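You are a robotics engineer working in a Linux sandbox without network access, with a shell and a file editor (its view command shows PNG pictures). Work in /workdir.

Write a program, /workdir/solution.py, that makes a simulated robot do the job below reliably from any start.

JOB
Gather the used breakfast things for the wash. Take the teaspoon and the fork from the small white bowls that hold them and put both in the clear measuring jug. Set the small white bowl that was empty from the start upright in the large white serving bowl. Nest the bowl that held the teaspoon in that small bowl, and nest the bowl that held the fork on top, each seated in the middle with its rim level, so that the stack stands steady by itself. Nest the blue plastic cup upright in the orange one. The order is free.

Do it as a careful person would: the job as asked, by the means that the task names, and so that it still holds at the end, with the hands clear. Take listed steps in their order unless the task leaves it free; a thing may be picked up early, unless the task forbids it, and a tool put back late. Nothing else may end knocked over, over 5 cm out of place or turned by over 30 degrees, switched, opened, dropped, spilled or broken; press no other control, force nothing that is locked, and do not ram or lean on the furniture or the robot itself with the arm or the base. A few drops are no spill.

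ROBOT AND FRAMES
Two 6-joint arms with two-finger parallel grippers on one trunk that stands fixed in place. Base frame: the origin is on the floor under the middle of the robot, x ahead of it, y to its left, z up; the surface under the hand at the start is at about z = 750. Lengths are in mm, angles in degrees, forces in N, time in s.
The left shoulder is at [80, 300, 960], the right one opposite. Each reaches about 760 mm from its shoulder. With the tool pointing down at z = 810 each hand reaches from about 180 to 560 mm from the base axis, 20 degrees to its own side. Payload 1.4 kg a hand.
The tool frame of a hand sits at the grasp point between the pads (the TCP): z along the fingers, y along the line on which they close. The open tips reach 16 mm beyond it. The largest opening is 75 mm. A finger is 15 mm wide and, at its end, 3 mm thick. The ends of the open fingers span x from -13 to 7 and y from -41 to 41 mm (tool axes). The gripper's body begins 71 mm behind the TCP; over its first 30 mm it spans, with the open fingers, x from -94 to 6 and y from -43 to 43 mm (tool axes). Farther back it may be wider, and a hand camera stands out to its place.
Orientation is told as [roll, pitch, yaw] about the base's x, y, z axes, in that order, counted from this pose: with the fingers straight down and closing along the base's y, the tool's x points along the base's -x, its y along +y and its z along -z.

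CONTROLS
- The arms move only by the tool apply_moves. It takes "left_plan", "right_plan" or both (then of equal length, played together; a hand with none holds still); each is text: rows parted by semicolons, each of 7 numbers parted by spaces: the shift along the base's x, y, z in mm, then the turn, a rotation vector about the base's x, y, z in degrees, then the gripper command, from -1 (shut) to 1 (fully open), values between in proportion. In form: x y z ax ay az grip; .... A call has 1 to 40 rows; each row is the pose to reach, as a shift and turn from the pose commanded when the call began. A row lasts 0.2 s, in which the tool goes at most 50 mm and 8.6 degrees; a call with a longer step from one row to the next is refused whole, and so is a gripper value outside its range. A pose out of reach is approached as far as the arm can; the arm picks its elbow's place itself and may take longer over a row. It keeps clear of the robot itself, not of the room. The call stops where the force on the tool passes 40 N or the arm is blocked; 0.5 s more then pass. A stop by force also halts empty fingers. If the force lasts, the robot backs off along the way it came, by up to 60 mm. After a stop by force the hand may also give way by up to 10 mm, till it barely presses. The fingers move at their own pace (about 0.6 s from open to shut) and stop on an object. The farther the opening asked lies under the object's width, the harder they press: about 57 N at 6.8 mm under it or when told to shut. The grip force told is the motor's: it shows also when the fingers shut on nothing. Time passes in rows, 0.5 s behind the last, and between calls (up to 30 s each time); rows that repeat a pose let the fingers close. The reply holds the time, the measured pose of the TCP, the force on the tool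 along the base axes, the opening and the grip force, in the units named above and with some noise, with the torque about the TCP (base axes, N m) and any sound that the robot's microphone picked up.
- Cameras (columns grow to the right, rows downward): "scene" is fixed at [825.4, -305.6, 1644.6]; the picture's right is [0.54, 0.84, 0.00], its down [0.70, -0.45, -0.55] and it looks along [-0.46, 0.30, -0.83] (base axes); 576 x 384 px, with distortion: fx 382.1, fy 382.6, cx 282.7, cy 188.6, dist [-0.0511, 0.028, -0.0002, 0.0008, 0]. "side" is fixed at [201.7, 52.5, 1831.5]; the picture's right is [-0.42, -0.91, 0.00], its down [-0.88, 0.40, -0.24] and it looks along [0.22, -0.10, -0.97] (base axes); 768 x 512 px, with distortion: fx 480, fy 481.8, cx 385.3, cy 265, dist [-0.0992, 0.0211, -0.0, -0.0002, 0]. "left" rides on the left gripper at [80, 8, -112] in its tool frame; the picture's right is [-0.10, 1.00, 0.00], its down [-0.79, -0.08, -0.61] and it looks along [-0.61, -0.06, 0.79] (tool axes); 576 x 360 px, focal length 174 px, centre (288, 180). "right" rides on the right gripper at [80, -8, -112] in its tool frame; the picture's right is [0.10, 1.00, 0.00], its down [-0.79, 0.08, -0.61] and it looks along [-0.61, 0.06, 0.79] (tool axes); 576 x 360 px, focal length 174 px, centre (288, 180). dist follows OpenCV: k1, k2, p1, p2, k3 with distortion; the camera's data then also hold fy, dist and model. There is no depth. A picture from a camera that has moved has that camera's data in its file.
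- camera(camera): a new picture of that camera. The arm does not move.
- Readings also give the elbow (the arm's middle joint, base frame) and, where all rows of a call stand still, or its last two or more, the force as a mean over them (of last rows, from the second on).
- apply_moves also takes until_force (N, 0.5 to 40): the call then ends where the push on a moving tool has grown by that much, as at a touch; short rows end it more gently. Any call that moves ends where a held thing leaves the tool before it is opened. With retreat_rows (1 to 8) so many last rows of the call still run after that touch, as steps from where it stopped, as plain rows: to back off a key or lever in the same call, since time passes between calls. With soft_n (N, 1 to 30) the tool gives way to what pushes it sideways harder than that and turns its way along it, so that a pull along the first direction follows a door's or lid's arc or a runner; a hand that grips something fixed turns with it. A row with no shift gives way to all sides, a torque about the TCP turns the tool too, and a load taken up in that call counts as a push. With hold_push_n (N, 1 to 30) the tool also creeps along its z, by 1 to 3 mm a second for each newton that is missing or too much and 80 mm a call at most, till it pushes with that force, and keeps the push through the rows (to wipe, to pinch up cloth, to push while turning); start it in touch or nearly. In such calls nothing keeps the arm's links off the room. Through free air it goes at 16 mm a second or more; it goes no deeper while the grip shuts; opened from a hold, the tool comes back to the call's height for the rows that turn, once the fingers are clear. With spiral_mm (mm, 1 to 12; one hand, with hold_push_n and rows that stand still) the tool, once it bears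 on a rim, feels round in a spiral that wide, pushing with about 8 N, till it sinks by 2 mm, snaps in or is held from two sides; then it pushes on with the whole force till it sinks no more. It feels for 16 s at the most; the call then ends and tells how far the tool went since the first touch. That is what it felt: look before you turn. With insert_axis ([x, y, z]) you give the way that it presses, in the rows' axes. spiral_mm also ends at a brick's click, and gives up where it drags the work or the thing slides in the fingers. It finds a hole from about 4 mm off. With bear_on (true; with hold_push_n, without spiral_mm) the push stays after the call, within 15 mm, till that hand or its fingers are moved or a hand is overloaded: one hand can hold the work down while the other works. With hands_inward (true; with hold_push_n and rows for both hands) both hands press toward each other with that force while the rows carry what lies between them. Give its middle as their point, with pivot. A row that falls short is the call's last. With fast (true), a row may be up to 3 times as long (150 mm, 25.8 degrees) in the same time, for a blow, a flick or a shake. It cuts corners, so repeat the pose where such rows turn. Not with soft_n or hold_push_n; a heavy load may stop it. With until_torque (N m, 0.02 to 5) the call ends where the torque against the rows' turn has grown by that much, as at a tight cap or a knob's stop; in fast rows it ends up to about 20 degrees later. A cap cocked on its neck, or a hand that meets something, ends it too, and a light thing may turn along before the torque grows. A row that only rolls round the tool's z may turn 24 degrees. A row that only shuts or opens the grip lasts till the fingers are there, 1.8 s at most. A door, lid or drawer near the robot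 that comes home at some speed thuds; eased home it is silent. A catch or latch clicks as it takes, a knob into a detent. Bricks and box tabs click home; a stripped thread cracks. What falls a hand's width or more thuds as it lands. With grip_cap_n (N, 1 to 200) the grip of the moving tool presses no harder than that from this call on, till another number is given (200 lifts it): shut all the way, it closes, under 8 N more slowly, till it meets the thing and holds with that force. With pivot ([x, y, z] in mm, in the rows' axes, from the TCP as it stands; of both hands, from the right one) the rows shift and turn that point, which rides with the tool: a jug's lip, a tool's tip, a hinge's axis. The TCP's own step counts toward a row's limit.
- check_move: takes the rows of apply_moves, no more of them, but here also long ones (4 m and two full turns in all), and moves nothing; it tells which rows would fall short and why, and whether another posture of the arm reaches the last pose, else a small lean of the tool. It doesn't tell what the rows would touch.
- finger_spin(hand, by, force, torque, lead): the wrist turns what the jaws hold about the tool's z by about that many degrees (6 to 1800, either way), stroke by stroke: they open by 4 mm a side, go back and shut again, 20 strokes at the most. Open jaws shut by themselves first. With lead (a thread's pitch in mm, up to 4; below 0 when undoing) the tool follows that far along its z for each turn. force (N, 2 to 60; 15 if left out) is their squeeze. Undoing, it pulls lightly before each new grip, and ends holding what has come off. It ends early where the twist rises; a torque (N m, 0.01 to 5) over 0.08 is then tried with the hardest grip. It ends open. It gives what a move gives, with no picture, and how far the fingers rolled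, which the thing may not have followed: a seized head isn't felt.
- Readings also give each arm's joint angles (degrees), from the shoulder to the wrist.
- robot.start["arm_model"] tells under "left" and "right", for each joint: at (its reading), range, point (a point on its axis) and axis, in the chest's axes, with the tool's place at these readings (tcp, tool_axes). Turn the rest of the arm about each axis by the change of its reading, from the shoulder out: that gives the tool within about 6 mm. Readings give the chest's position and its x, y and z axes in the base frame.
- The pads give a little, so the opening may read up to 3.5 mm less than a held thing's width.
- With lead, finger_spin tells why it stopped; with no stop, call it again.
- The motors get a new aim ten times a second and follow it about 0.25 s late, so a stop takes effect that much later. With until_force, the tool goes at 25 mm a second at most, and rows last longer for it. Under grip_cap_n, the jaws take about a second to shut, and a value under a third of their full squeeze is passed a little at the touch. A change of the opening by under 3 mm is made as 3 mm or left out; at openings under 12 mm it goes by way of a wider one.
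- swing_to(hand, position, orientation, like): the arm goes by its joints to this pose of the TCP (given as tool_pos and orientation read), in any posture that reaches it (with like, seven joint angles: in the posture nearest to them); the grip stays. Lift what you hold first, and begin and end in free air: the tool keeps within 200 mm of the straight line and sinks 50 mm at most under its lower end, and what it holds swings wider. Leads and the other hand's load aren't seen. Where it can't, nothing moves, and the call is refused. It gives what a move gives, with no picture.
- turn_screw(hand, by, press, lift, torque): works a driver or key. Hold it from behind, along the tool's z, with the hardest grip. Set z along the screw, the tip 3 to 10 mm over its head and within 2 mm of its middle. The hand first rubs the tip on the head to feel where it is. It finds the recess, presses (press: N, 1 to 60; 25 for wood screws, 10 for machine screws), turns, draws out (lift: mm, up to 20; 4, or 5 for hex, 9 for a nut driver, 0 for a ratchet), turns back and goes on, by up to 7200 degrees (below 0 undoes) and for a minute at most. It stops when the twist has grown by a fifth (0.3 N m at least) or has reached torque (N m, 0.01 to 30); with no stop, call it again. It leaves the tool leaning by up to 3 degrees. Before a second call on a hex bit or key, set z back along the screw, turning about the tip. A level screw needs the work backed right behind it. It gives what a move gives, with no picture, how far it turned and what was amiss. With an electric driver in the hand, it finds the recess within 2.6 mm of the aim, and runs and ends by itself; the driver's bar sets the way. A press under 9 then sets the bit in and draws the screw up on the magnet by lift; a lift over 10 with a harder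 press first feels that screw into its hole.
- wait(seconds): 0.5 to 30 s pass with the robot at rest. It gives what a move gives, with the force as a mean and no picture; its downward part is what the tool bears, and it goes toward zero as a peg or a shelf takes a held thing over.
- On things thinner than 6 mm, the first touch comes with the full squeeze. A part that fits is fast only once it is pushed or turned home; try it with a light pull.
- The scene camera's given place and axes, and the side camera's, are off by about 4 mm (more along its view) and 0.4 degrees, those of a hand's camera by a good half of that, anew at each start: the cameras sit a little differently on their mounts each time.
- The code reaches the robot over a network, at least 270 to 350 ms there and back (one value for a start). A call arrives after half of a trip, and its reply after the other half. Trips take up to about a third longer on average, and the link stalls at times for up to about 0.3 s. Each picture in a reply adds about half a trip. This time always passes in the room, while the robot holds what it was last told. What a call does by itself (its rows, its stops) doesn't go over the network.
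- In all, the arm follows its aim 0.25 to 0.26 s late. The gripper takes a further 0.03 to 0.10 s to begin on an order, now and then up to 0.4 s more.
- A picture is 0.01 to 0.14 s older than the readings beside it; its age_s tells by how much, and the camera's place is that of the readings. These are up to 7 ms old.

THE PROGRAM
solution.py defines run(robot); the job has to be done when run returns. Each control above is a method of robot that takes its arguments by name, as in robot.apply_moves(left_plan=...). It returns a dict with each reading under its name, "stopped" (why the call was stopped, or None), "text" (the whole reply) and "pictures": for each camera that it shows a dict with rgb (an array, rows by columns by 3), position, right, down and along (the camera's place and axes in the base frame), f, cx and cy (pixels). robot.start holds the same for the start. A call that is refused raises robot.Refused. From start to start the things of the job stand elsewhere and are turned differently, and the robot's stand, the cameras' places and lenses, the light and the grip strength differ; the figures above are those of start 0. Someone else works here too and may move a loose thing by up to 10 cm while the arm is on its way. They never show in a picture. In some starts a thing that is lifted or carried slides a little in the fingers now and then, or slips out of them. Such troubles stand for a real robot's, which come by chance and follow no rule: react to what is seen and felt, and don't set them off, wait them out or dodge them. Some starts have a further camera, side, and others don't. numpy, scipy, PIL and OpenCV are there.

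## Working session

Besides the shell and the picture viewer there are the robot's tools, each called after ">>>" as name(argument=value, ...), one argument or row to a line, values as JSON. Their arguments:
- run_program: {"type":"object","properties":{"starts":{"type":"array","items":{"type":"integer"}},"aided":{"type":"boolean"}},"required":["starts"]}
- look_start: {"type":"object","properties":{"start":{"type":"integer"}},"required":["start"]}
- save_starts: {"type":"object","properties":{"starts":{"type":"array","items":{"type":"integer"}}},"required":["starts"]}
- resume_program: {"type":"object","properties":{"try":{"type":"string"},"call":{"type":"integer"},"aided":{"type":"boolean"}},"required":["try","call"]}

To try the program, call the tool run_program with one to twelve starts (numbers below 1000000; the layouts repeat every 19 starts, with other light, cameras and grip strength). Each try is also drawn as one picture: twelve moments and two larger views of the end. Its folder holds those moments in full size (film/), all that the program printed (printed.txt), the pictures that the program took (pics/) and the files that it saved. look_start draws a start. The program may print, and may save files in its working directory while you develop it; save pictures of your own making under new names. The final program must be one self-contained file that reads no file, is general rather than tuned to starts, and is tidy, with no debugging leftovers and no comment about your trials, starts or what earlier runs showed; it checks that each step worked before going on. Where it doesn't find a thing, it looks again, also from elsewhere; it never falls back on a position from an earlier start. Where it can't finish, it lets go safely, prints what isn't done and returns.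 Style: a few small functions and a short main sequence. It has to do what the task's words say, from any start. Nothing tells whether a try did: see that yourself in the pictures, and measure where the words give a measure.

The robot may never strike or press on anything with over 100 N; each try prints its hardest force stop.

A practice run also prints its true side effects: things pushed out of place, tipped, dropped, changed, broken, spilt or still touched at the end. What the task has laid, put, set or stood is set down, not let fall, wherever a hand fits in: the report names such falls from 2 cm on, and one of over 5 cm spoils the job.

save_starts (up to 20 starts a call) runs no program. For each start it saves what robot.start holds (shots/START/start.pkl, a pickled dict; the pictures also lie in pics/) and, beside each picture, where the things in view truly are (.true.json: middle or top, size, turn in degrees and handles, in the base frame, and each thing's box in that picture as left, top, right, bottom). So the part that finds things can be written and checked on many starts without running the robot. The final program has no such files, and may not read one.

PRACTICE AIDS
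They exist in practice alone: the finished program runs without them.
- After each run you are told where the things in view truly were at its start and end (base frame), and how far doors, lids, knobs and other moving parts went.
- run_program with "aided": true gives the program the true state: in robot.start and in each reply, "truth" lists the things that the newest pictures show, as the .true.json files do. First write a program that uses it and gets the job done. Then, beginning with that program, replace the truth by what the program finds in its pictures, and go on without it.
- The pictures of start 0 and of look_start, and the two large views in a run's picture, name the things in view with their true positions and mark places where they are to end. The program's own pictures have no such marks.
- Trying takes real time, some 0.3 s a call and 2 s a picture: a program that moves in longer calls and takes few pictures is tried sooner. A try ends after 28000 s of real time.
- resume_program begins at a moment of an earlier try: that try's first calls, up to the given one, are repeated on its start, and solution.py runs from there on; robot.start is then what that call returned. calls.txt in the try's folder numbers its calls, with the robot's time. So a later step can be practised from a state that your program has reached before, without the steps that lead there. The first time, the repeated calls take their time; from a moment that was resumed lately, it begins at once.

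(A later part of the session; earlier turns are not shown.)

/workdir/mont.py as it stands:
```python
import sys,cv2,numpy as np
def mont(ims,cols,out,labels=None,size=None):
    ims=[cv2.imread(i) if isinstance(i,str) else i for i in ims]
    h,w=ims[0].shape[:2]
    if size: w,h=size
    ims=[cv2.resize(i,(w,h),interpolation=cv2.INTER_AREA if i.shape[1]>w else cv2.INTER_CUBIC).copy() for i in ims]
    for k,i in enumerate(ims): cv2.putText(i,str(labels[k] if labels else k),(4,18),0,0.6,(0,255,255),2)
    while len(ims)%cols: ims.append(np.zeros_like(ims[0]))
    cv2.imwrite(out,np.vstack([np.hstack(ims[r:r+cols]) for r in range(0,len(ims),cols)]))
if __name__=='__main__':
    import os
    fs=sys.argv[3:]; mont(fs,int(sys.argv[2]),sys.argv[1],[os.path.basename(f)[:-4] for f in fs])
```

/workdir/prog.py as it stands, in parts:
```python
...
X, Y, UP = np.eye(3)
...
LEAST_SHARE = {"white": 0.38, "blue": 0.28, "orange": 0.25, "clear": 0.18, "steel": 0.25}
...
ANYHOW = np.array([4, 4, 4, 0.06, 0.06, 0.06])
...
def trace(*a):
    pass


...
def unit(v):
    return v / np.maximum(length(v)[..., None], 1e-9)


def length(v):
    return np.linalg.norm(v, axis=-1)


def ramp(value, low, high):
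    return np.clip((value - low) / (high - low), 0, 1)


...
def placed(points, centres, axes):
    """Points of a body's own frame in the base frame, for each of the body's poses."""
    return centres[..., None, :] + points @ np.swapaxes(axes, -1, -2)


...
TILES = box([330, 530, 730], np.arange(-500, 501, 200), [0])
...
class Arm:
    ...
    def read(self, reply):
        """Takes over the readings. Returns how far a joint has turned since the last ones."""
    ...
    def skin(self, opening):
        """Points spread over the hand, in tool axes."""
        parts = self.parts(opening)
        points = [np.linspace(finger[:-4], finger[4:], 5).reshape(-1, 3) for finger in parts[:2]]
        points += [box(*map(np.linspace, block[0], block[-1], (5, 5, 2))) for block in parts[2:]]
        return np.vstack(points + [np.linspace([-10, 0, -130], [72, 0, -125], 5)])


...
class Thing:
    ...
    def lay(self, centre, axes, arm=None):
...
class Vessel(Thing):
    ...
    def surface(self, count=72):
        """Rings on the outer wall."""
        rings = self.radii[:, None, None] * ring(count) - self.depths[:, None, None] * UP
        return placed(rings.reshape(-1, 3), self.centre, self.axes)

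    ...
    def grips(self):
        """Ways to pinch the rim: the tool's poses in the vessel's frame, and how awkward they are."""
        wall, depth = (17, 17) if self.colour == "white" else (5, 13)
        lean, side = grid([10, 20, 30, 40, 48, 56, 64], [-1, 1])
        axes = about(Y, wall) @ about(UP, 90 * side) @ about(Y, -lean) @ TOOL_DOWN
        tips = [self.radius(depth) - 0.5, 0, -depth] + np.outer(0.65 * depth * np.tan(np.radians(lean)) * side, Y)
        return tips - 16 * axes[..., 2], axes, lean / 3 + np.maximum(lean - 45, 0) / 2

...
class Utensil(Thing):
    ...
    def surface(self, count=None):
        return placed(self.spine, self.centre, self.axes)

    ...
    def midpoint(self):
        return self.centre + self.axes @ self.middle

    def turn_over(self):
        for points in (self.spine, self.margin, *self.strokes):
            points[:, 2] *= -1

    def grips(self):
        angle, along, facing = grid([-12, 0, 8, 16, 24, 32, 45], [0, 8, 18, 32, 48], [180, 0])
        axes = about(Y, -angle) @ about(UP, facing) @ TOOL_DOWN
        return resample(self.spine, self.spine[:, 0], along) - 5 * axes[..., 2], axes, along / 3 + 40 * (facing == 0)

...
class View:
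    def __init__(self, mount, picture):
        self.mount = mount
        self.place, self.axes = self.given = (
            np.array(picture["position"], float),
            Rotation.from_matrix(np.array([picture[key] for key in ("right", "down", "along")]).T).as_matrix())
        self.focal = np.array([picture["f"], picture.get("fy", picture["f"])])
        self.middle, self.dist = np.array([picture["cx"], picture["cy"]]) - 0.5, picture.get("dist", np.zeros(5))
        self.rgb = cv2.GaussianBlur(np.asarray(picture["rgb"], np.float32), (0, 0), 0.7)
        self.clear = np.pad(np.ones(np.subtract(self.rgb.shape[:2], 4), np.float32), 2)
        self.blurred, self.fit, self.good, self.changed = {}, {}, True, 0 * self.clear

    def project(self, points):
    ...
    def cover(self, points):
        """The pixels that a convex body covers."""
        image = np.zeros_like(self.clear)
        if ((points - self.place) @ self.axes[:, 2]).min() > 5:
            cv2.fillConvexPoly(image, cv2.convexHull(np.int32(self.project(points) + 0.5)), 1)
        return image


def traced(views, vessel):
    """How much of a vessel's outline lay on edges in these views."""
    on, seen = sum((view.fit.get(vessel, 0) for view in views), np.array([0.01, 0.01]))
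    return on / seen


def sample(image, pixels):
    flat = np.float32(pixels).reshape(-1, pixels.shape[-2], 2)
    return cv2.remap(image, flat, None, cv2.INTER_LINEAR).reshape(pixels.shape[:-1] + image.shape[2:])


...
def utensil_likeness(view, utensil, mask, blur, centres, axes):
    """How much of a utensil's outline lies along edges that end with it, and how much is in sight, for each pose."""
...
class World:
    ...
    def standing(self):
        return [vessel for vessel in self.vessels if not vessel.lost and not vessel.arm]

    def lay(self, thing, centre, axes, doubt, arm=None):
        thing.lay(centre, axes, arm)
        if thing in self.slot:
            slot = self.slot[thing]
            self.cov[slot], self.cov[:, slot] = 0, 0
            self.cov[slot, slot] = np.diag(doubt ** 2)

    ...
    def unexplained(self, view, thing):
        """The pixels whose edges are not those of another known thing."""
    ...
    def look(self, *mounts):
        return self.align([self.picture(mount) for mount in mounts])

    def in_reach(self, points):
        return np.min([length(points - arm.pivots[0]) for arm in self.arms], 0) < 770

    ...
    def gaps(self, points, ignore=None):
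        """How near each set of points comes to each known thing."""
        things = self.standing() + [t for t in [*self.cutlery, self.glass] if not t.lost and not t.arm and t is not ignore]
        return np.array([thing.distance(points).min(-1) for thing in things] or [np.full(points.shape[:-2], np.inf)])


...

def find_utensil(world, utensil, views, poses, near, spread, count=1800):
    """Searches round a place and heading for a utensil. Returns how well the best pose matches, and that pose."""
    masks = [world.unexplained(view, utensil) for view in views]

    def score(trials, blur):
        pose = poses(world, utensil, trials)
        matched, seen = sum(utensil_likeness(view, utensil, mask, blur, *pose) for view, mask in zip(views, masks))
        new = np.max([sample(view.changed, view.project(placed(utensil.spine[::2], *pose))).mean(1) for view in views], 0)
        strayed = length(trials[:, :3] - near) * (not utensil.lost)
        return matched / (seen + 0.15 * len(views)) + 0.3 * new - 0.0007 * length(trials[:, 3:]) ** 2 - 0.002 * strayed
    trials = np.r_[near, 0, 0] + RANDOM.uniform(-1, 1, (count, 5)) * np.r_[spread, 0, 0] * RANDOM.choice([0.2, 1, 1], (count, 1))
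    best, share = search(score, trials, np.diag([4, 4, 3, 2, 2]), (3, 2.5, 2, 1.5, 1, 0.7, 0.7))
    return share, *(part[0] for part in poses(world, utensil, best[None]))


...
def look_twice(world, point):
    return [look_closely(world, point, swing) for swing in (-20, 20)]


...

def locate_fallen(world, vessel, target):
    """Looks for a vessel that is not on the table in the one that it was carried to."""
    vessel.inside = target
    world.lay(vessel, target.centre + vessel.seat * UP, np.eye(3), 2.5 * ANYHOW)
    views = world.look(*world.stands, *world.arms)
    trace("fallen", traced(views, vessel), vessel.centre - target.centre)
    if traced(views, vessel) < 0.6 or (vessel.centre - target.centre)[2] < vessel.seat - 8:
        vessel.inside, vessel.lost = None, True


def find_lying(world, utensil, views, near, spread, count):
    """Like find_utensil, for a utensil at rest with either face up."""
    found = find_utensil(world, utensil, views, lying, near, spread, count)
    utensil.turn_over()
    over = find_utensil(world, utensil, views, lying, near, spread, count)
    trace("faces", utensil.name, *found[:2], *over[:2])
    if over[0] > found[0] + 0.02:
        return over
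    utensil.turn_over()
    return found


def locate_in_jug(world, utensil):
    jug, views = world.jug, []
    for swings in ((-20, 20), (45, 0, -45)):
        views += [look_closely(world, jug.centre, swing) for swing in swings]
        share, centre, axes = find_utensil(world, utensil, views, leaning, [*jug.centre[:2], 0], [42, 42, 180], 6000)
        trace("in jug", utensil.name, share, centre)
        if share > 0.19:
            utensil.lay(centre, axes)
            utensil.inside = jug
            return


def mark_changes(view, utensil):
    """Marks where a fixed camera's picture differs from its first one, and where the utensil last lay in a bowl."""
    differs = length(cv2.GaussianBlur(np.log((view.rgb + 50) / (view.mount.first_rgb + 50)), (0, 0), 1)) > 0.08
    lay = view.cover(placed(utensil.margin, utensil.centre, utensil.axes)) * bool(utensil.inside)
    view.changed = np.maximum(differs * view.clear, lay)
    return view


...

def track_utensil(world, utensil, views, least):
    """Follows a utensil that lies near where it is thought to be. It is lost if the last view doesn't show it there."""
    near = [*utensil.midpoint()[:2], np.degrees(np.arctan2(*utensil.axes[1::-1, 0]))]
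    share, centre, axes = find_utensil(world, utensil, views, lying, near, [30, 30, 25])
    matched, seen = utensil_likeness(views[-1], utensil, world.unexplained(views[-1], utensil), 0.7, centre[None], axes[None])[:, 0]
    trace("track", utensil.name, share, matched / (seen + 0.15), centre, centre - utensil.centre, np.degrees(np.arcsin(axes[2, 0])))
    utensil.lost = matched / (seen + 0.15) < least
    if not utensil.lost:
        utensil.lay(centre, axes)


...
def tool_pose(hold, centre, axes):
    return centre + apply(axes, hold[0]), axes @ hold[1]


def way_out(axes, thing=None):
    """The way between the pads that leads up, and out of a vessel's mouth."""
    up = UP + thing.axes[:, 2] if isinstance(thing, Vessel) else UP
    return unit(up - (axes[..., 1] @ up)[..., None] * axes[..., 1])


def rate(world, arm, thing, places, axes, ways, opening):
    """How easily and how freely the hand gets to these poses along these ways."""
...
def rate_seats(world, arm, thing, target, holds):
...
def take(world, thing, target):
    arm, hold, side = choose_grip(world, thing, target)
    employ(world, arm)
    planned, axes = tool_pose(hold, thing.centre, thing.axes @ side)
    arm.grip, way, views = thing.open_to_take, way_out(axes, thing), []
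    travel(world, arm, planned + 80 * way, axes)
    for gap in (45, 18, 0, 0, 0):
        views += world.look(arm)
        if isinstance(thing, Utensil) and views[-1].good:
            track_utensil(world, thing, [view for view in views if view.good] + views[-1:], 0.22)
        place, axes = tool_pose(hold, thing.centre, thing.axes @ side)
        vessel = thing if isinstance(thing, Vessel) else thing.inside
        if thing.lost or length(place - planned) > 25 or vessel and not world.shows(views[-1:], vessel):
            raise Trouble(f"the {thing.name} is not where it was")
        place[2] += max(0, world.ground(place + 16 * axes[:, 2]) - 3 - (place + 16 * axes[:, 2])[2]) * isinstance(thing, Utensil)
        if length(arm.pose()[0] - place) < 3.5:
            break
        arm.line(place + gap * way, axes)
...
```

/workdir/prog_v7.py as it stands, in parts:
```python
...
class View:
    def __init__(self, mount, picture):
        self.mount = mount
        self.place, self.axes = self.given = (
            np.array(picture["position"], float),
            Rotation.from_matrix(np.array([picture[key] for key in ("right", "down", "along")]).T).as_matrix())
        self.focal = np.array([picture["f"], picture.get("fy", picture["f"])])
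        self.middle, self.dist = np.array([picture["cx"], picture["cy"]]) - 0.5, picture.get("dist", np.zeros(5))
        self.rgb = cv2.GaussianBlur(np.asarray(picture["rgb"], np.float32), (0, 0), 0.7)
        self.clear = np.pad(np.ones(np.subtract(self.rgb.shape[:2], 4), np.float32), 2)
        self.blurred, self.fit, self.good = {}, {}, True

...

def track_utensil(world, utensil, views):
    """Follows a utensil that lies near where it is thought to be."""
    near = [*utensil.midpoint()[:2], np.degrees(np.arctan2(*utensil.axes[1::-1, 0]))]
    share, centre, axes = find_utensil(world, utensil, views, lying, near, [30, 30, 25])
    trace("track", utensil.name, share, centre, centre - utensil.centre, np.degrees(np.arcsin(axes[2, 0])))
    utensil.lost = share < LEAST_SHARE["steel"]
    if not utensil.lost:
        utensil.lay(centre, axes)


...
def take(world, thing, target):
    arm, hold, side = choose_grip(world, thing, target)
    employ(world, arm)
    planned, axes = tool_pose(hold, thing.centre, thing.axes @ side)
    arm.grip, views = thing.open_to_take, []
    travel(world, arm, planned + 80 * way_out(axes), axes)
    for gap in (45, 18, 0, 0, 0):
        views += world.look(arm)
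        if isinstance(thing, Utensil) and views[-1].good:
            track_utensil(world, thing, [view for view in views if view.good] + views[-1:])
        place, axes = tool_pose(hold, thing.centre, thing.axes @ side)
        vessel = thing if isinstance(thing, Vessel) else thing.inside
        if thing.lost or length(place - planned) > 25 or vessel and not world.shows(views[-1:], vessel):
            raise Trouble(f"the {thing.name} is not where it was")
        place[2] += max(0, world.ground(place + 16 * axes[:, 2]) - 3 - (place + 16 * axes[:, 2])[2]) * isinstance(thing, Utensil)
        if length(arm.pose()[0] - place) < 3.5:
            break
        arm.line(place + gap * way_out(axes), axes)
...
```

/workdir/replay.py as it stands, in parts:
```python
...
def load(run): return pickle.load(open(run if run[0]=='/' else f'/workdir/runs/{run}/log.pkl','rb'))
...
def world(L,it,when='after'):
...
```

```bash
cd /workdir && python3 - <<'EOF'
s=open('prog.py').read()
def rep(old,new):
    global s
    assert s.count(old)==1,(s.count(old),old); s=s.replace(old,new)
def between(a,b,new):
    global s
    i=s.index(a); j=s.index(b,i); s=s[:i]+new+s[j:]
rep("self.blurred, self.fit, self.good, self.changed = {}, {}, True, 0 * self.clear","self.blurred, self.fit, self.good = {}, {}, True")
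rep('''def find_utensil(world, utensil, views, poses, near, spread, count=1800):''','''def find_utensil(world, utensil, views, poses, near, spread, count=1800, ruled_out=()):''')
rep('''        new = np.max([sample(view.changed, view.project(placed(utensil.spine[::2], *pose))).mean(1) for view in views], 0)
''','''        against = sum(sample(pixels, view.project(placed(utensil.spine[::2], *pose))).mean(1) for view, pixels in ruled_out)
''')
rep("+ 0.3 * new - 0.0007","- 0.2 * against - 0.0007")
between("def locate_fallen(","def locate_in_jug(",'''def locate_fallen(world, vessel, target):
    """Looks for a vessel that is not on the table in the one that it was carried to, where it may sit askew."""
    vessel.inside = target
    vessel.lay(target.centre + vessel.seat * UP, np.eye(3))
    for _ in range(3):
        world.lay(vessel, vessel.centre, vessel.axes, 2.5 * ANYHOW)
        views = world.look(*world.stands, *world.arms)
        trace("fallen", traced(views, vessel), vessel.centre - target.centre, vessel.axes[:, 2])
        if traced(views, vessel) > 0.6 and (vessel.centre - target.centre)[2] > vessel.seat - 8:
            return
    vessel.inside, vessel.lost = None, True


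def find_lying(world, utensil, views, *where):
    """Like find_utensil, for a utensil at rest with either face up."""
    found = find_utensil(world, utensil, views, lying, *where)
    utensil.turn_over()
    over = find_utensil(world, utensil, views, lying, *where)
    trace("faces", utensil.name, *found[:2], *over[:2])
    if over[0] > found[0] + 0.02:
        return over
    utensil.turn_over()
    return found


''')
between("def mark_changes(","def track_utensil(",'''def rule_out(world, view):
    """The pixels that show no fallen utensil: those with a colour, and those that a fixed camera saw like this before."""
    red, _, blue = np.moveaxis(np.log(view.rgb + 10), -1, 0)
    pixels = ramp(red - blue, 0.4, 0.7)
    if view.mount in world.stands:
        same = length(cv2.GaussianBlur(np.log((view.rgb + 50) / (view.mount.first_rgb + 50)), (0, 0), 1)) < 0.08
        pixels = np.maximum(pixels, same) * np.prod([1 - view.cover(vessel.surface()) for vessel in world.standing()], 0)
    return view, cv2.erode(np.float32(pixels * view.clear), np.ones((3, 3)))


def locate_utensil(world, utensil, views):
    """Looks for a utensil in the jug if it was last over it, then on the table and in the bowls, ever farther off."""
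    last, overview = utensil.midpoint(), [view for view in views if view.mount in world.stands]
    if length((last - world.jug.centre)[:2]) < 80:
        locate_in_jug(world, utensil)
    for spot in [last, *sorted(TILES, key=lambda tile: length((tile - last)[:2]))[:4]]:
        if not utensil.lost:
            return
        for spread, count in (([140, 140, 180], 18000), ([30, 30, 180], 4000)):
            close = look_twice(world, spot)
            ruled_out = [rule_out(world, view) for view in overview + close]
            share, centre, axes = find_lying(world, utensil, close, [*spot[:2], 0], spread, count, ruled_out)
            spot = centre + axes @ utensil.middle
        if share > 0.3 and world.in_reach(centre):
            utensil.lay(centre, axes)
            utensil.inside = next((v for v in world.bowls if length((spot - v.centre)[:2]) < v.radii[0]), None)


''')
rep("def track_utensil(world, utensil, views, least):","def track_utensil(world, utensil, views):")
rep("(seen + 0.15) < least","(seen + 0.15) < 0.22")
rep("+ views[-1:], 0.22)","+ views[-1:])")
open('prog.py','w').write(s)
EOF
cat > an57.py <<'EOF'
# offline: wide search with logged close views
import replay as R, prog as P, numpy as np, time, sys
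from multiprocessing import Pool
def job(a):
    run,name,first,over,calls,spot=a
    L=R.load(run); near=lambda c:min(L['items'],key=lambda it:abs(it['call']-c))
    w0,v0=R.world(L,L['items'][0]); wo,vo=R.world(L,near(over)); close=[]
    for c in calls: w,v=R.world(L,near(c)); close+=v[:1]
    ov=[v for v in vo if v.mount in wo.stands]
    for v,f in zip(ov,v0): v.mount.first_rgb=f.rgb
    u=next(u for u in w.cutlery if u.name==name); u.lost=True
    ro=[P.rule_out(wo,v) for v in ov+close]; t=time.time(); out=[]
    for k in range(2):
        sh,c,ax=P.find_lying(w,u,close,[*spot,0],[140,140,180],18000,ro); out.append((round(sh,2),(c+ax@u.middle).round()))
    tr=[x['centre'] for v in near(over)['views'] for x in v['truth'] if x['name']==name][:1]
    return run,out,tr,round(time.time()-t)
if __name__=='__main__':
    for run in ('032_start79','031_start76','031_start75','028_start53','028_start54','028_start55','028_start56'):
        L=R.load(run); print(run,[(it['call'],len(it['views'])) for it in L['items'] if 66<it['call']<135])
EOF
python3 an57.py; nproc; for r in 031_start75 028_start53 028_start54 028_start55 028_start56; do grep -h "faces\|overview\|TROUBLE" runs/$r/dbg.txt | head -5 | cut -c1-100; done
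```

```text
032_start79 [(83, 3), (87, 1), (90, 1), (95, 1), (98, 1), (103, 1), (106, 1), (109, 1), (112, 1), (121, 3), (124, 1), (127, 1), (130, 1), (133, 1)]
031_start76 [(81, 3), (84, 1), (87, 1), (90, 1), (93, 1), (96, 1), (99, 1), (102, 1), (105, 1), (116, 3), (119, 1), (128, 3), (131, 1)]
031_start75 [(89, 4), (92, 1), (95, 1), (98, 1), (101, 1), (104, 1), (107, 1), (110, 1), (113, 1), (116, 1), (127, 4), (132, 3)]
028_start53 [(85, 3), (88, 1), (91, 1), (94, 1), (97, 1), (100, 1), (105, 3), (108, 3), (111, 3), (114, 3), (117, 3), (120, 1), (123, 1), (126, 1), (129, 1), (134, 2)]
028_start54 [(80, 4), (83, 1), (86, 1), (89, 1), (92, 1), (95, 1), (98, 1), (101, 1), (104, 1), (107, 1), (118, 4), (123, 3), (128, 3), (133, 3)]
028_start55 [(76, 3), (79, 1), (82, 1), (85, 1), (88, 1), (93, 3), (96, 3), (99, 3), (102, 3), (105, 3), (108, 3), (111, 3), (114, 3), (117, 3), (120, 3)]
028_start56 [(84, 3), (87, 1), (90, 1), (93, 1), (96, 1), (99, 1), (102, 1), (105, 1), (108, 1), (118, 3), (122, 2), (126, 2), (130, 2), (134, 2)]
2
79 TROUBLE the teaspoon is not in the fingers
92 overview 0.68 [439.7 168.7 819.8]
98 faces teaspoon 0.75 [440.3 169.4 819.3] 0.69 [440.1 168.2 822.9]
104 faces teaspoon 0.74 [439.8 168.1 820. ] 0.69 [438.9 166.2 824.7]
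76 TROUBLE the teaspoon is not in the fingers
88 overview 0.59 [504.5 270.3 833.3]
94 faces teaspoon 0.46 [426.9 322.7 773.4] 0.44 [421.3 275.7 819.5]
100 faces teaspoon 0.45 [404.9 310.2 772.2] 0.46 [413.  351.3 773.1]
100 TROUBLE the teaspoon is out of reach
74 TROUBLE the fork is not in the fingers
80 overview 0.62 [ 467.8 -217.3  808.8]
86 faces fork 0.72 [ 467.1 -214.5  807.5] 0.64 [ 466.1 -216.7  810. ]
92 faces fork 0.72 [ 467.6 -214.5  807.2] 0.65 [ 466.2 -217.1  811.2]
71 TROUBLE the teaspoon is not in the fingers
76 overview 0.56 [487.9 124.9 753.1]
82 faces teaspoon 0.61 [487.6 125.5 752.6] 0.62 [487.7 122.7 755.3]
88 faces teaspoon 0.61 [486.8 122.2 751.6] 0.62 [487.4 122.3 754.9]
88 TROUBLE the teaspoon is out of reach
75 TROUBLE the fork is not in the fingers
84 overview 0.60 [443.5 -87.6 815.6]
90 faces fork 0.72 [447.9 -91.6 816.1] 0.69 [446.9 -89.4 815.7]
96 faces fork 0.72 [448.2 -94.6 816.5] 0.68 [447.3 -89.7 816. ]
```

```bash
cd /workdir && python3 - <<'EOF'
s=open('an57.py').read()
s=s[:s.index("if __name__")]+'''if __name__=='__main__':
    J=[('032_start79','teaspoon',0,83,(87,90),(380,200)),('032_start79','teaspoon',0,83,(87,90),(380,-100)),('031_start76','teaspoon',0,81,(87,90),(360,260)),('031_start75','teaspoon',0,89,(95,98),(400,60)),
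    ('028_start53','teaspoon',0,85,(91,94),(430,290)),('028_start54','fork',0,80,(83,86),(500,-300)),('028_start55','teaspoon',0,76,(79,82),(540,60)),('028_start56','fork',0,84,(87,90),(400,-200)),('028_start55','teaspoon',0,76,(79,82),(700,0))]
    for r in Pool(2).imap(job,J): print(*r)
'''
open('an57.py','w').write(s)
EOF
OMP_NUM_THREADS=1 python3 an57.py
```

```text
032_start79 [(0.29, array([495., 252., 841.])), (0.28, array([497., 262., 838.]))] [[319.0, 174.0, 757.0]] 48
032_start79 [(0.17, array([ 395., -159.,  791.])), (0.17, array([ 395., -160.,  790.]))] [[319.0, 174.0, 757.0]] 45
031_start76 [(0.51, array([320., 188., 782.])), (0.51, array([320., 188., 782.]))] [[323.0, 188.0, 778.0]] 44
031_start75 [(0.49, array([433., 136., 796.])), (0.49, array([433., 136., 796.]))] [[430.0, 128.0, 801.0]] 46
028_start53 [(0.29, array([406., 334., 796.])), (0.29, array([406., 335., 795.]))] [[406.0, 340.0, 803.0]] 47
028_start54 [(0.27, array([ 476., -240.,  788.])), (0.27, array([ 476., -241.,  789.]))] [[477.0, -247.0, 797.0]] 45
028_start55 [(0.31, array([497.,  81., 748.])), (0.31, array([497.,  81., 748.]))] [[506.0, 83.0, 757.0]] 46
028_start56 [(0.52, array([ 447., -126.,  818.])), (0.52, array([ 447., -125.,  818.]))] [[446.0, -125.0, 826.0]] 47
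028_start55 [(0.2, array([690., 112., 821.])), (0.2, array([687., 112., 820.]))] [[506.0, 83.0, 757.0]] 44
```

```bash
cd /workdir && python3 - <<'EOF'
s=open('an57.py').read()
s=s.replace("for k in range(2):","for k in range(1):").replace("out.append((round(sh,2),(c+ax@u.middle).round()))","out+=[round(sh,2),(c+ax@u.middle).round(),'edge',[round(float(m/(n+.15)),2) for m,n in (P.utensil_likeness(v,u,w.unexplained(v,u),.7,c[None],ax[None])[:,0] for v in close)],'pen',[round(float(P.sample(px,v.project(P.placed(u.spine[::2],c[None],ax[None]))).mean()),2) for v,px in ro]]")
open('an57.py','w').write(s)
EOF
OMP_NUM_THREADS=1 python3 an57.py
```

```text
032_start79 [0.29, array([495., 252., 841.]), 'edge', [0.0, 0.37], 'pen', [0.0, 0.0, 0.0]] [[319.0, 174.0, 757.0]] 25
032_start79 [0.17, array([ 395., -159.,  791.]), 'edge', [0.07, 0.21], 'pen', [0.0, 0.0, 0.01]] [[319.0, 174.0, 757.0]] 24
031_start76 [0.51, array([320., 188., 782.]), 'edge', [0.51, 0.51], 'pen', [0.0, 0.0, 0.0]] [[323.0, 188.0, 778.0]] 23
031_start75 [0.49, array([433., 136., 795.]), 'edge', [0.51, 0.52], 'pen', [0.0, 0.06, 0.0, 0.03]] [[430.0, 128.0, 801.0]] 24
028_start53 [0.29, array([406., 335., 796.]), 'edge', [0.37, 0.31], 'pen', [0.0, 0.07, 0.11]] [[406.0, 340.0, 803.0]] 23
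028_start54 [0.27, array([ 476., -241.,  789.]), 'edge', [0.49, 0.49], 'pen', [0.29, 0.3, 0.25, 0.26]] [[477.0, -247.0, 797.0]] 22
028_start55 [0.31, array([497.,  80., 748.]), 'edge', [0.37, 0.34], 'pen', [0.17, 0.0, 0.0]] [[506.0, 83.0, 757.0]] 23
028_start56 [0.52, array([ 447., -125.,  818.]), 'edge', [0.53, 0.56], 'pen', [0.0, 0.05, 0.03]] [[446.0, -125.0, 826.0]] 24
028_start55 [0.2, array([689., 112., 820.]), 'edge', [0.17, 0.24], 'pen', [0.0, 0.0, 0.0]] [[506.0, 83.0, 757.0]] 22
```

```bash
cd /workdir && python3 - <<'EOF'
s=open('prog.py').read()
def rep(old,new):
    global s
    assert s.count(old)==1,(s.count(old),old); s=s.replace(old,new)
rep('''        against = sum(sample(pixels, view.project(placed(utensil.spine[::2], *pose))).mean(1) for view, pixels in ruled_out)
''','''        spine = placed(utensil.spine[::2], *pose)
        against = sum(ramp(sample(pixels, view.project(spine)).mean(1), 0.3, 1) for view, pixels in ruled_out)
''')
rep("if share > 0.3 and world.in_reach(centre):","if share > LEAST_SHARE[\"steel\"] and world.in_reach(centre):")
open('prog.py','w').write(s)
EOF
cat > sab.py <<'EOF'
SKIP=[]
SAB={79:[('teaspoon',0,210,70,0)],
81:[('blue cup',14,0,72,0,0,'t')],
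83:[('fork',-130,-90,160,0,0,'t')],
84:[('teaspoon',-110,40,160,0,0,'t')],
85:[('fork',30,20,130,20)],
86:[('teaspoon',30,-10,130,20)]}
ONLY={79:['teaspoon'],81:['blue cup'],83:['fork'],84:['teaspoon'],85:['fork'],86:['teaspoon']}
EOF
```

```text
(no output)
```

>>> run_program(
  starts=[79,81,83,84,85,86],
  aided=true,
)

```text
start 79: the program ran to its end; ended at 460 s after 177 calls; force stops 0; side effects: none; picture: runs/033_start79/film.png
truly, at the start (base frame, mm): teaspoon middle [380.0, 29.0, 814.0], turned -90.0 degrees; measuring jug middle [560.0, -45.0, 822.0], turned -90.0 degrees; fork middle [400.0, -180.0, 828.0], turned -90.0 degrees; cereal bowl middle [380.0, 240.0, 784.0], turned -90.0 degrees; serving bowl middle [600.0, 250.0, 800.0], turned -90.0 degrees; cereal bowl middle [380.0, 30.0, 784.0], turned -90.0 degrees; cereal bowl top [380.0, 240.0, 758.0], turned -90.0 degrees; cereal bowl middle [400.0, -180.0, 784.0], turned -90.0 degrees; bowl top [380.0, 30.0, 758.0], turned -90.0 degrees; plastic cup middle [538.0, -295.0, 800.0], turned 132.0 degrees; plastic beaker top [661.0, -255.0, 754.0], turned 92.0 degrees; plastic cup middle [661.0, -255.0, 800.0], turned 92.0 degrees; tumbler middle [610.0, -475.0, 796.0], turned -90.0 degrees; tumbler middle [622.0, -568.0, 796.0], turned -90.0 degrees; microfibre cloth middle [715.0, 64.0, 768.0], its own corners [[606.0, 96.0, 755.0], [715.0, 60.0, 753.0], [763.0, 23.0, 753.0], [717.0, 60.0, 791.0]], 31% lying open
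truly, at the end (base frame, mm): teaspoon middle [360.0, 158.0, 806.0], turned -95.0 degrees; measuring jug middle [560.0, -45.0, 822.0], turned -90.0 degrees; fork middle [400.0, -180.0, 828.0], turned -90.0 degrees; cereal bowl middle [380.0, 240.0, 784.0], turned -90.0 degrees; serving bowl middle [600.0, 250.0, 800.0], turned -90.0 degrees; cereal bowl middle [379.0, 30.0, 784.0], turned -92.0 degrees; cereal bowl top [380.0, 240.0, 758.0], turned -90.0 degrees; cereal bowl middle [400.0, -180.0, 784.0], turned -90.0 degrees; bowl top [379.0, 30.0, 758.0], turned -92.0 degrees; plastic cup middle [538.0, -295.0, 800.0], turned 132.0 degrees; plastic beaker top [661.0, -255.0, 754.0], turned 92.0 degrees
Not done: the teaspoon into the jug.
calls 177 BAD 0 stops 0 | 76  teaspoon is not in the fingers 145  teaspoon is out of reach 150  teaspoon is out of reach 153  teaspoon is out of reach 156  teaspoon is out of reach 159  teaspoon is out of reach 162  teaspoon is out of reach 165  teaspoon is out of reach 168  teaspoon i

start 81: the program ran to its end; ended at 305 s after 159 calls; force stops 0; side effects: none; picture: runs/033_start81/film.png
truly, at the start (base frame, mm): teaspoon middle [430.0, 79.0, 814.0], turned -90.0 degrees; measuring jug middle [642.0, -40.0, 822.0], turned -2.0 degrees; fork middle [450.0, -130.0, 828.0], turned -90.0 degrees; cereal bowl middle [430.0, 290.0, 784.0], turned -90.0 degrees; serving bowl middle [650.0, 300.0, 800.0], turned -90.0 degrees; cereal bowl middle [430.0, 80.0, 784.0], turned -90.0 degrees; cereal bowl top [430.0, 290.0, 758.0], turned -90.0 degrees; cereal bowl middle [450.0, -130.0, 784.0], turned -90.0 degrees; bowl top [430.0, 80.0, 758.0], turned -90.0 degrees; plastic cup middle [581.0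, -238.0, 800.0], turned -179.0 degrees; plastic beaker top [706.0, -166.0, 754.0], turned 70.0 degrees; tumbler middle [660.0, -425.0, 796.0], turned -90.0 degrees; plastic cup middle [706.0, -166.0, 800.0], turned 70.0 degrees; tumbler middle [672.0, -518.0, 796.0], turned -90.0 degrees; microfibre cloth middle [765.0, 114.0, 768.0], its own corners [[656.0, 146.0, 755.0], [765.0, 110.0, 753.0], [813.0, 73.0, 753.0], [767.0, 110.0, 791.0]], 31% lying open
truly, at the end (base frame, mm): teaspoon middle [430.0, 79.0, 814.0], turned -90.0 degrees; measuring jug middle [642.0, -40.0, 822.0], turned -2.0 degrees; fork middle [450.0, -130.0, 828.0], turned -90.0 degrees; cereal bowl middle [430.0, 290.0, 784.0], turned -90.0 degrees; serving bowl middle [650.0, 300.0, 800.0], turned -90.0 degrees; cereal bowl middle [430.0, 80.0, 784.0], turned -90.0 degrees; cereal bowl top [430.0, 290.0, 758.0], turned -90.0 degrees; cereal bowl middle [450.0, -130.0, 784.0], turned -90.0 degrees; bowl top [430.0, 80.0, 758.0], turned -90.0 degrees; plastic cup middle [690.0, -166.0, 880.0], turned 114.0 degrees; plastic beaker top [706.0, -166.0, 754.0], turned 70.0 degrees
Not done: the blue cup into the orange cup.
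calls 159 BAD 0 stops 0 | 79  blue cup is not in the fingers 117  blue cup is out of reach 123  blue cup is out of reach 127  blue cup is out of reach 131  blue cup is out of reach 135  blue cup is out of reach 139  blue cup is out of reach 143  blue cup is out of reach 147  blue cup i

start 83: the program ran to its end; ended at 296 s after 154 calls; force stops 0; side effects: none; picture: runs/033_start83/film.png
truly, at the start (base frame, mm): teaspoon middle [380.0, 79.0, 814.0], turned -90.0 degrees; measuring jug middle [560.0, 5.0, 822.0], turned -90.0 degrees; fork middle [400.0, -130.0, 828.0], turned -90.0 degrees; cereal bowl middle [380.0, 290.0, 784.0], turned -90.0 degrees; serving bowl middle [600.0, 300.0, 800.0], turned -90.0 degrees; cereal bowl middle [380.0, 80.0, 784.0], turned -90.0 degrees; cereal bowl top [380.0, 290.0, 758.0], turned -90.0 degrees; cereal bowl middle [400.0, -130.0, 784.0], turned -90.0 degrees; bowl top [380.0, 80.0, 758.0], turned -90.0 degrees; plastic cup middle [541.0, -255.0, 800.0], turned -136.0 degrees; plastic beaker top [657.0, -161.0, 754.0], turned 110.0 degrees; tumbler middle [610.0, -425.0, 796.0], turned -90.0 degrees; plastic cup middle [657.0, -161.0, 800.0], turned 110.0 degrees; tumbler middle [622.0, -518.0, 796.0], turned -90.0 degrees; microfibre cloth middle [715.0, 114.0, 768.0], its own corners [[606.0, 146.0, 755.0], [715.0, 110.0, 753.0], [763.0, 73.0, 753.0], [717.0, 110.0, 791.0]], 31% lying open
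truly, at the end (base frame, mm): teaspoon middle [380.0, 79.0, 814.0], turned -90.0 degrees; measuring jug middle [560.0, 5.0, 822.0], turned -90.0 degrees; fork middle [567.0, 29.0, 835.0], turned -140.0 degrees; cereal bowl middle [380.0, 290.0, 784.0], turned -90.0 degrees; serving bowl middle [600.0, 300.0, 800.0], turned -90.0 degrees; cereal bowl middle [380.0, 80.0, 784.0], turned -90.0 degrees; cereal bowl top [380.0, 290.0, 758.0], turned -90.0 degrees; cereal bowl middle [400.0, -130.0, 784.0], turned -90.0 degrees; bowl top [380.0, 80.0, 758.0], turned -90.0 degrees; plastic cup middle [541.0, -255.0, 800.0], turned -136.0 degrees; plastic beaker top [657.0, -161.0, 754.0], turned 110.0 degrees; tumbler middle [610.0, -425.0, 796.0], turned -90.0 degrees
calls 154 BAD 0 stops 0 | 74  fork is not in the fingers

start 84: the program ran to its end; ended at 251 s after 136 calls; force stops 0; side effects: none; picture: runs/033_start84/film.png
truly, at the start (base frame, mm): teaspoon middle [330.0, -71.0, 814.0], turned -90.0 degrees; measuring jug middle [504.0, -192.0, 822.0], turned -89.0 degrees; fork middle [350.0, -280.0, 828.0], turned -90.0 degrees; cereal bowl middle [330.0, 140.0, 784.0], turned -90.0 degrees; serving bowl middle [550.0, 150.0, 800.0], turned -90.0 degrees; cereal bowl middle [330.0, -70.0, 784.0], turned -90.0 degrees; cereal bowl top [330.0, 140.0, 758.0], turned -90.0 degrees; cereal bowl middle [350.0, -280.0, 784.0], turned -90.0 degrees; bowl top [330.0, -70.0, 758.0], turned -90.0 degrees; plastic cup middle [485.0, -414.0, 800.0], turned -116.0 degrees; plastic beaker top [607.0, -338.0, 754.0], turned -98.0 degrees; plastic cup middle [607.0, -338.0, 800.0], turned -98.0 degrees; tumbler middle [560.0, -575.0,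 796.0], turned -90.0 degrees; hanging loop middle [704.0, -104.0, 753.0]; microfibre cloth middle [665.0, -36.0, 768.0], its own corners [[556.0, -4.0, 755.0], [665.0, -40.0, 753.0], [713.0, -77.0, 753.0], [667.0, -40.0, 791.0]], 31% lying open; tumbler middle [572.0, -668.0, 796.0], turned -90.0 degrees
truly, at the end (base frame, mm): teaspoon middle [462.0, -112.0, 757.0], turned -156.0 degrees; measuring jug middle [504.0, -192.0, 822.0], turned -89.0 degrees; fork middle [350.0, -280.0, 828.0], turned -90.0 degrees; cereal bowl middle [330.0, 140.0, 784.0], turned -90.0 degrees; serving bowl middle [550.0, 150.0, 800.0], turned -90.0 degrees; cereal bowl middle [330.0, -70.0, 784.0], turned -90.0 degrees; cereal bowl top [330.0, 140.0, 758.0], turned -90.0 degrees; cereal bowl middle [350.0, -280.0, 784.0], turned -90.0 degrees; bowl top [330.0, -70.0, 758.0], turned -90.0 degrees; plastic cup middle [485.0, -414.0, 800.0], turned -116.0 degrees; plastic beaker top [607.0, -338.0, 754.0], turned -98.0 degrees; plastic cup middle [607.0, -338.0, 800.0], turned -98.0 degrees
Not done: the teaspoon into the jug.
calls 136 BAD 0 stops 0 | 76  teaspoon is not in the fingers 94  teaspoon is out of reach 100  teaspoon is out of reach 104  teaspoon is out of reach 108  teaspoon is out of reach 112  teaspoon is out of reach 116  teaspoon is out of reach 120  teaspoon is out of reach 124  teaspoon is

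start 85: the program ran to its end; ended at 300 s after 157 calls; force stops 0; side effects: none; picture: runs/033_start85/film.png
truly, at the start (base frame, mm): teaspoon middle [430.0, 79.0, 814.0], turned -90.0 degrees; measuring jug middle [591.0, 50.0, 822.0], turned 89.0 degrees; fork middle [450.0, -130.0, 828.0], turned -90.0 degrees; cereal bowl middle [430.0, 290.0, 784.0], turned -90.0 degrees; serving bowl middle [650.0, 300.0, 800.0], turned -90.0 degrees; cereal bowl middle [430.0, 80.0, 784.0], turned -90.0 degrees; cereal bowl top [430.0, 290.0, 758.0], turned -90.0 degrees; cereal bowl middle [450.0, -130.0, 784.0], turned -90.0 degrees; bowl top [430.0, 80.0, 758.0], turned -90.0 degrees; plastic cup middle [570.0, -291.0, 800.0], turned 28.0 degrees; plastic beaker top [711.0, -192.0, 754.0], turned -87.0 degrees; tumbler middle [660.0, -425.0, 796.0], turned -90.0 degrees; plastic cup middle [711.0, -192.0, 800.0], turned -87.0 degrees; tumbler middle [672.0, -518.0, 796.0], turned -90.0 degrees; microfibre cloth middle [765.0, 114.0, 768.0], its own corners [[656.0, 146.0, 755.0], [765.0, 110.0, 753.0], [813.0, 73.0, 753.0], [767.0, 110.0, 791.0]], 31% lying open
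truly, at the end (base frame, mm): teaspoon middle [430.0, 79.0, 814.0], turned -90.0 degrees; measuring jug middle [593.0, 49.0, 822.0], turned 91.0 degrees; fork middle [605.0, 35.0, 836.0], turned 172.0 degrees; cereal bowl middle [430.0, 290.0, 784.0], turned -90.0 degrees; serving bowl middle [650.0, 300.0, 800.0], turned -90.0 degrees; cereal bowl middle [430.0, 80.0, 784.0], turned -90.0 degrees; cereal bowl top [430.0, 290.0, 758.0], turned -90.0 degrees; cereal bowl middle [452.0, -132.0, 784.0], turned -87.0 degrees; bowl top [430.0, 80.0, 758.0], turned -90.0 degrees; plastic cup middle [570.0, -291.0, 800.0], turned 28.0 degrees; plastic beaker top [711.0, -192.0, 754.0], turned -87.0 degrees
calls 157 BAD 0 stops 0 | 71  fork is not in the fingers

start 86: the program ran to its end; ended at 300 s after 155 calls; force stops 0; side effects: none; picture: runs/033_start86/film.png
truly, at the start (base frame, mm): teaspoon middle [380.0, -71.0, 814.0], turned -90.0 degrees; measuring jug middle [552.0, -104.0, 822.0], turned 92.0 degrees; fork middle [400.0, -280.0, 828.0], turned -90.0 degrees; cereal bowl middle [380.0, 140.0, 784.0], turned -90.0 degrees; serving bowl middle [600.0, 150.0, 800.0], turned -90.0 degrees; cereal bowl middle [380.0, -70.0, 784.0], turned -90.0 degrees; cereal bowl top [380.0, 140.0, 758.0], turned -90.0 degrees; cereal bowl middle [400.0, -280.0, 784.0], turned -90.0 degrees; bowl top [380.0, -70.0, 758.0], turned -90.0 degrees; plastic cup middle [538.0, -326.0, 800.0], turned 53.0 degrees; plastic beaker top [670.0, -280.0, 754.0], turned -90.0 degrees; plastic cup middle [670.0, -280.0, 800.0], turned -90.0 degrees; tumbler middle [610.0, -575.0, 796.0], turned -90.0 degrees; hanging loop middle [754.0, -104.0, 753.0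]; microfibre cloth middle [715.0, -36.0, 768.0], its own corners [[606.0, -4.0, 755.0], [715.0, -40.0, 753.0], [763.0, -77.0, 753.0], [717.0, -40.0, 791.0]], 31% lying open; tumbler middle [622.0, -668.0, 796.0], turned -90.0 degrees
truly, at the end (base frame, mm): teaspoon middle [555.0, -119.0, 805.0], turned -155.0 degrees; measuring jug middle [552.0, -105.0, 822.0], turned 92.0 degrees; fork middle [400.0, -280.0, 828.0], turned -90.0 degrees; cereal bowl middle [380.0, 140.0, 784.0], turned -90.0 degrees; serving bowl middle [600.0, 150.0, 800.0], turned -90.0 degrees; cereal bowl middle [379.0, -72.0, 784.0], turned -96.0 degrees; cereal bowl top [380.0, 140.0, 758.0], turned -90.0 degrees; cereal bowl middle [400.0, -280.0, 784.0], turned -90.0 degrees; bowl top [379.0, -72.0, 758.0], turned -96.0 degrees; plastic cup middle [538.0, -326.0, 800.0], turned 53.0 degrees; plastic beaker top [670.0, -280.0, 754.0], turned -90.0 degrees
calls 155 BAD 0 stops 0 | 71  teaspoon is not in the fingers
```

```bash
cd /workdir && cat > an58.py <<'EOF'
import replay as R, prog as P, numpy as np, sys
def parts(w,arm,thing,place,axes,way,opening):
    slack=min(arm.slack(place[None],axes[None])[0],arm.slack((place+way)[None],axes[None])[0])
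    pts=P.placed(arm.skin(opening),place,axes); pts=np.concatenate([pts+r*P.unit(way) for r in (0,35)])
    g=w.gaps(pts[None],thing)[:,0]
    oc=(pts[:,2]-P.TABLE-80*P.ramp(P.length(pts[:,:2]-place[:2]),50,130)).min()
    return f'slack {slack:.0f} gaps {np.sort(g)[:2]} clutter {oc:.0f} low {pts[:,2].min():.0f}'
def case(run,name,call):
    L=R.load(run); it=min(L['items'],key=lambda it:abs(it['call']-call)); w,v=R.world(L,it)
    thing=next(t for t in w.cutlery+w.vessels if t.name==name); target=w.jug if thing in w.cutlery else w.orange
    return w,thing,target
if __name__=='__main__':
  for run,name,call in (('033_start84','teaspoon',100),('033_start79','teaspoon',150),('028_start55','teaspoon',99),('028_start53','teaspoon',108),('033_start81','blue cup',123),('031_start71','blue cup',79)):
    w,thing,target=case(run,name,call)
    print(run,thing.centre,thing.axes[:,0 if name!='blue cup' else 2]*100,thing.lost)
    sides,sa=thing.sides(); opts=[]
    for i,(*hold,awk) in enumerate(zip(*thing.grips())):
        places,axes=P.tool_pose(hold,thing.centre,thing.axes@sides); ways=80*P.way_out(axes,thing)
        for arm in w.arms:
            sc=P.rate(w,arm,thing,places,axes,ways,thing.open_to_take)-sa; k=sc.argmax()
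            opts.append((sc[k]-awk,i,arm,hold,k,places[k],axes[k],ways[k]))
    for sc,i,arm,hold,k,p,a,way in sorted(opts,key=lambda o:-o[0])[:4]:
        print(f'   {sc:.0f} grip {i} {arm.name} side {k}',parts(w,arm,thing,p,a,way,thing.open_to_take),'seat %.0f'%P.rate_seats(w,arm,thing,target,hold).max())
EOF
python3 an58.py; grep -h "faces\|in jug\|fallen" runs/033_start{79,81,84}/dbg.txt | cut -c1-110
```

```text
033_start84 [503.2 -95.  751.9] [-89.2 -44.5  -8. ] False
   -352 grip 24 right side 3 slack -13 gaps [-19.   46.6] clutter -10 low 740 seat -46
   -358 grip 12 right side 1 slack -13 gaps [-18.9  25.7] clutter -15 low 735 seat -53
   -358 grip 36 left side 6 slack -12 gaps [-18.9   8.7] clutter -29 low 739 seat -105
   -358 grip 22 right side 4 slack -17 gaps [-18.9  38. ] clutter -8 low 742 seat -4
033_start79 [596.9 114.1 843.6] [88.8 45.9 -1.5] False
   -49 grip 47 left side 2 slack 17 gaps [ 6.3 24.8] clutter 66 low 833 seat -432
   -57 grip 57 left side 2 slack 32 gaps [5.9 9.1] clutter 47 low 833 seat -416
   -58 grip 37 left side 1 slack 24 gaps [ 3.9 44.2] clutter 74 low 830 seat -441
   -61 grip 59 left side 2 slack 25 gaps [ 4.1 11.8] clutter 49 low 836 seat -410
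028_start55 [486.8 122.2 751.6] [ 23.8 -96.7  -8.9] False
   -58 grip 37 left side 4 slack 22 gaps [ 8.2 13.1] clutter -7 low 743 seat -538
   -59 grip 25 left side 4 slack 14 gaps [ 9.7 10.2] clutter -8 low 742 seat -567
   -61 grip 35 left side 4 slack 26 gaps [6.9 8.3] clutter -8 low 742 seat -555
   -62 grip 23 left side 4 slack 17 gaps [6.6 7.4] clutter -8 low 742 seat -578
028_start53 [404.9 310.2 772.2] [85.3 -9.5 51.3] False
   -67 grip 7 left side 1 slack 31 gaps [ 3.6 30.4] clutter 7 low 776 seat -489
   -69 grip 5 left side 1 slack 34 gaps [ 3.1 39.9] clutter -2 low 767 seat -496
   -88 grip 9 left side 0 slack 15 gaps [ 3.  20.3] clutter 3 low 785 seat -480
   -92 grip 17 left side 1 slack 43 gaps [ 3.4 52.9] clutter -21 low 777 seat -453
033_start81 [ 665.7 -165.2  919.4] [-52.2   2.2  85.2] False
   7 grip 1 right side 22 slack 36 gaps [10.4 31.2] clutter 91 low 884 seat -555
   7 grip 0 right side 19 slack 26 gaps [10.4 22.5] clutter 116 low 878 seat -555
   3 grip 3 right side 26 slack 36 gaps [ 9.9 37.4] clutter 65 low 895 seat -525
   3 grip 2 right side 19 slack 23 gaps [ 9.9 23.9] clutter 123 low 877 seat -526
031_start71 [ 679.9 -302.6  786. ] [ 69.1 -71.8   8. ] False
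   -587 grip 12 right side 18 slack -83 gaps [ 2.4 15.6] clutter -41 low 781 seat 8
   -597 grip 13 right side 33 slack -87 gaps [ 2.4 33. ] clutter -97 low 726 seat 8
   -636 grip 10 right side 18 slack -102 gaps [ 5.8 19.8] clutter -38 low 783 seat 6
   -655 grip 11 right side 33 slack -108 gaps [ 5.8 36.4] clutter -102 low 720 seat 6
91 faces teaspoon 0.39 [272.7 147.5 752.2] 0.39 [272.9 138.9 756.7]
97 faces teaspoon 0.19 [257.3 138.8 748.9] 0.18 [257.3 138.2 751.2]
103 faces teaspoon 0.31 [270.8 133.1 749.4] 0.30 [270.8 133.2 756.1]
109 faces teaspoon 0.19 [257.1 128.4 747.6] 0.17 [257.  127.8 750.4]
115 faces teaspoon 0.34 [271.  199.7 750.3] 0.32 [270.9 199.5 755.4]
121 faces teaspoon 0.15 [252.6 120.7 743.9] 0.14 [265.4 109.6 754.9]
127 faces teaspoon 0.24 [652.6  91.4 776.4] 0.29 [475.8 235.  857.3]
133 faces teaspoon 0.12 [472.6 284.1 861.4] 0.11 [581.3 174.7 792.4]
139 faces teaspoon 0.20 [597.7 173.9 786.2] 0.19 [611.1 166.6 792.3]
145 faces teaspoon 0.20 [603.8 166.1 791.9] 0.27 [596.9 114.1 843.6]
113 fallen 0.57 [-32.9   0.2  67.5] [-0.3  0.   1. ]
117 fallen 0.89 [-39.4   0.8  69.6] [-0.5  0.   0.9]
88 faces teaspoon 0.45 [503.9 -95.3 750.9] 0.45 [502.8 -95.7 756.1]
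94 faces teaspoon 0.48 [503.2 -95.  751.9] 0.48 [502.6 -95.6 757.3]
```

```bash
cd /workdir && for n in fork teaspoon; do grep -h "in jug $n" runs/0{26,29,30,31,32,33}_*/dbg.txt | awk '{print $5}' | sort | tr '\n' ' '; echo; done; for k in "blue cup" "orange cup" "jug"; do grep -h "found $k" runs/0{29,30,31,32,33}_*/dbg.txt | awk '$1<25' | sed 's/.*\(cup\|jug\) //' | awk '{print $1}' | sort | uniq -c | awk '{printf "%s(%s) ",$2,$1}'; echo; done; grep -h "lifted" runs/0{29,30,31}_*/dbg.txt | awk '{print $3}' | sort | head -8 | tr '\n' ' '; echo;  grep -h "^[0-9]* shows" runs/0{29,30,31}_*/dbg.txt | sed 's/.*\(bowl\|cup\|jug\) /\1 /' | awk '$3>0.25 && ($2<0.26 || $4>1.25)' | sort | uniq -c | sort -k2,2 -k3,3 | awk '{printf "%s %s %s %s; ",$2,$3,$4,$5}'
```

```text
0.08 0.14 0.25 0.27 0.29 0.30 0.30 0.30 0.31 0.31 0.31 0.31 0.32 0.32 0.33 0.34 0.34 0.35 0.35 0.35 0.35 0.37 0.40 0.41 0.42 0.42 0.43 0.43 
0.24 0.26 0.26 0.26 0.26 0.27 0.28 0.28 0.28 0.28 0.29 0.29 0.30 0.31 0.31 0.34 0.34 0.34 0.34 0.34 0.34 0.35 0.35 0.39 0.39 0.41 
0.49(1) 0.50(1) 0.51(1) 0.53(4) 0.55(2) 0.56(6) 0.57(7) 0.58(7) 0.59(6) 0.60(7) 0.61(9) 0.62(8) 0.63(2) 0.64(2) 0.65(1) 
0.30(1) 0.31(1) 0.34(1) 0.35(1) 0.36(4) 0.37(4) 0.38(4) 0.39(2) 0.40(3) 0.41(7) 0.42(11) 0.43(5) 0.44(5) 0.45(1) 0.46(6) 0.47(2) 0.48(2) 0.49(3) 0.51(1) 
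0.24(1) 0.25(1) 0.26(3) 0.27(2) 0.28(6) 0.30(3) 0.31(6) 0.32(8) 0.33(6) 0.34(7) 0.35(4) 0.36(4) 0.37(7) 0.38(4) 0.41(2) 
0.77 0.80 0.81 0.82 0.82 0.83 0.84 0.84 
bowl -0.02 0.89 -26.5; bowl 0.00 4.0 272.5; bowl 0.01 0.90 70.3; bowl 0.02 0.91 36.9; bowl 0.03 4.0 31.3; bowl 0.04 2.9 17.1; bowl 0.05 3.0 17.2; bowl 0.05 3.0 17.6; bowl 0.06 0.92 11.1; bowl 0.07 0.90 6.5; bowl 0.09 4.0 9.3; bowl 0.14 2.6 5.7; bowl 0.38 4.0 2.3; cup 0.22 2.0 2.1; cup 0.51 2.6 1.31; 
```

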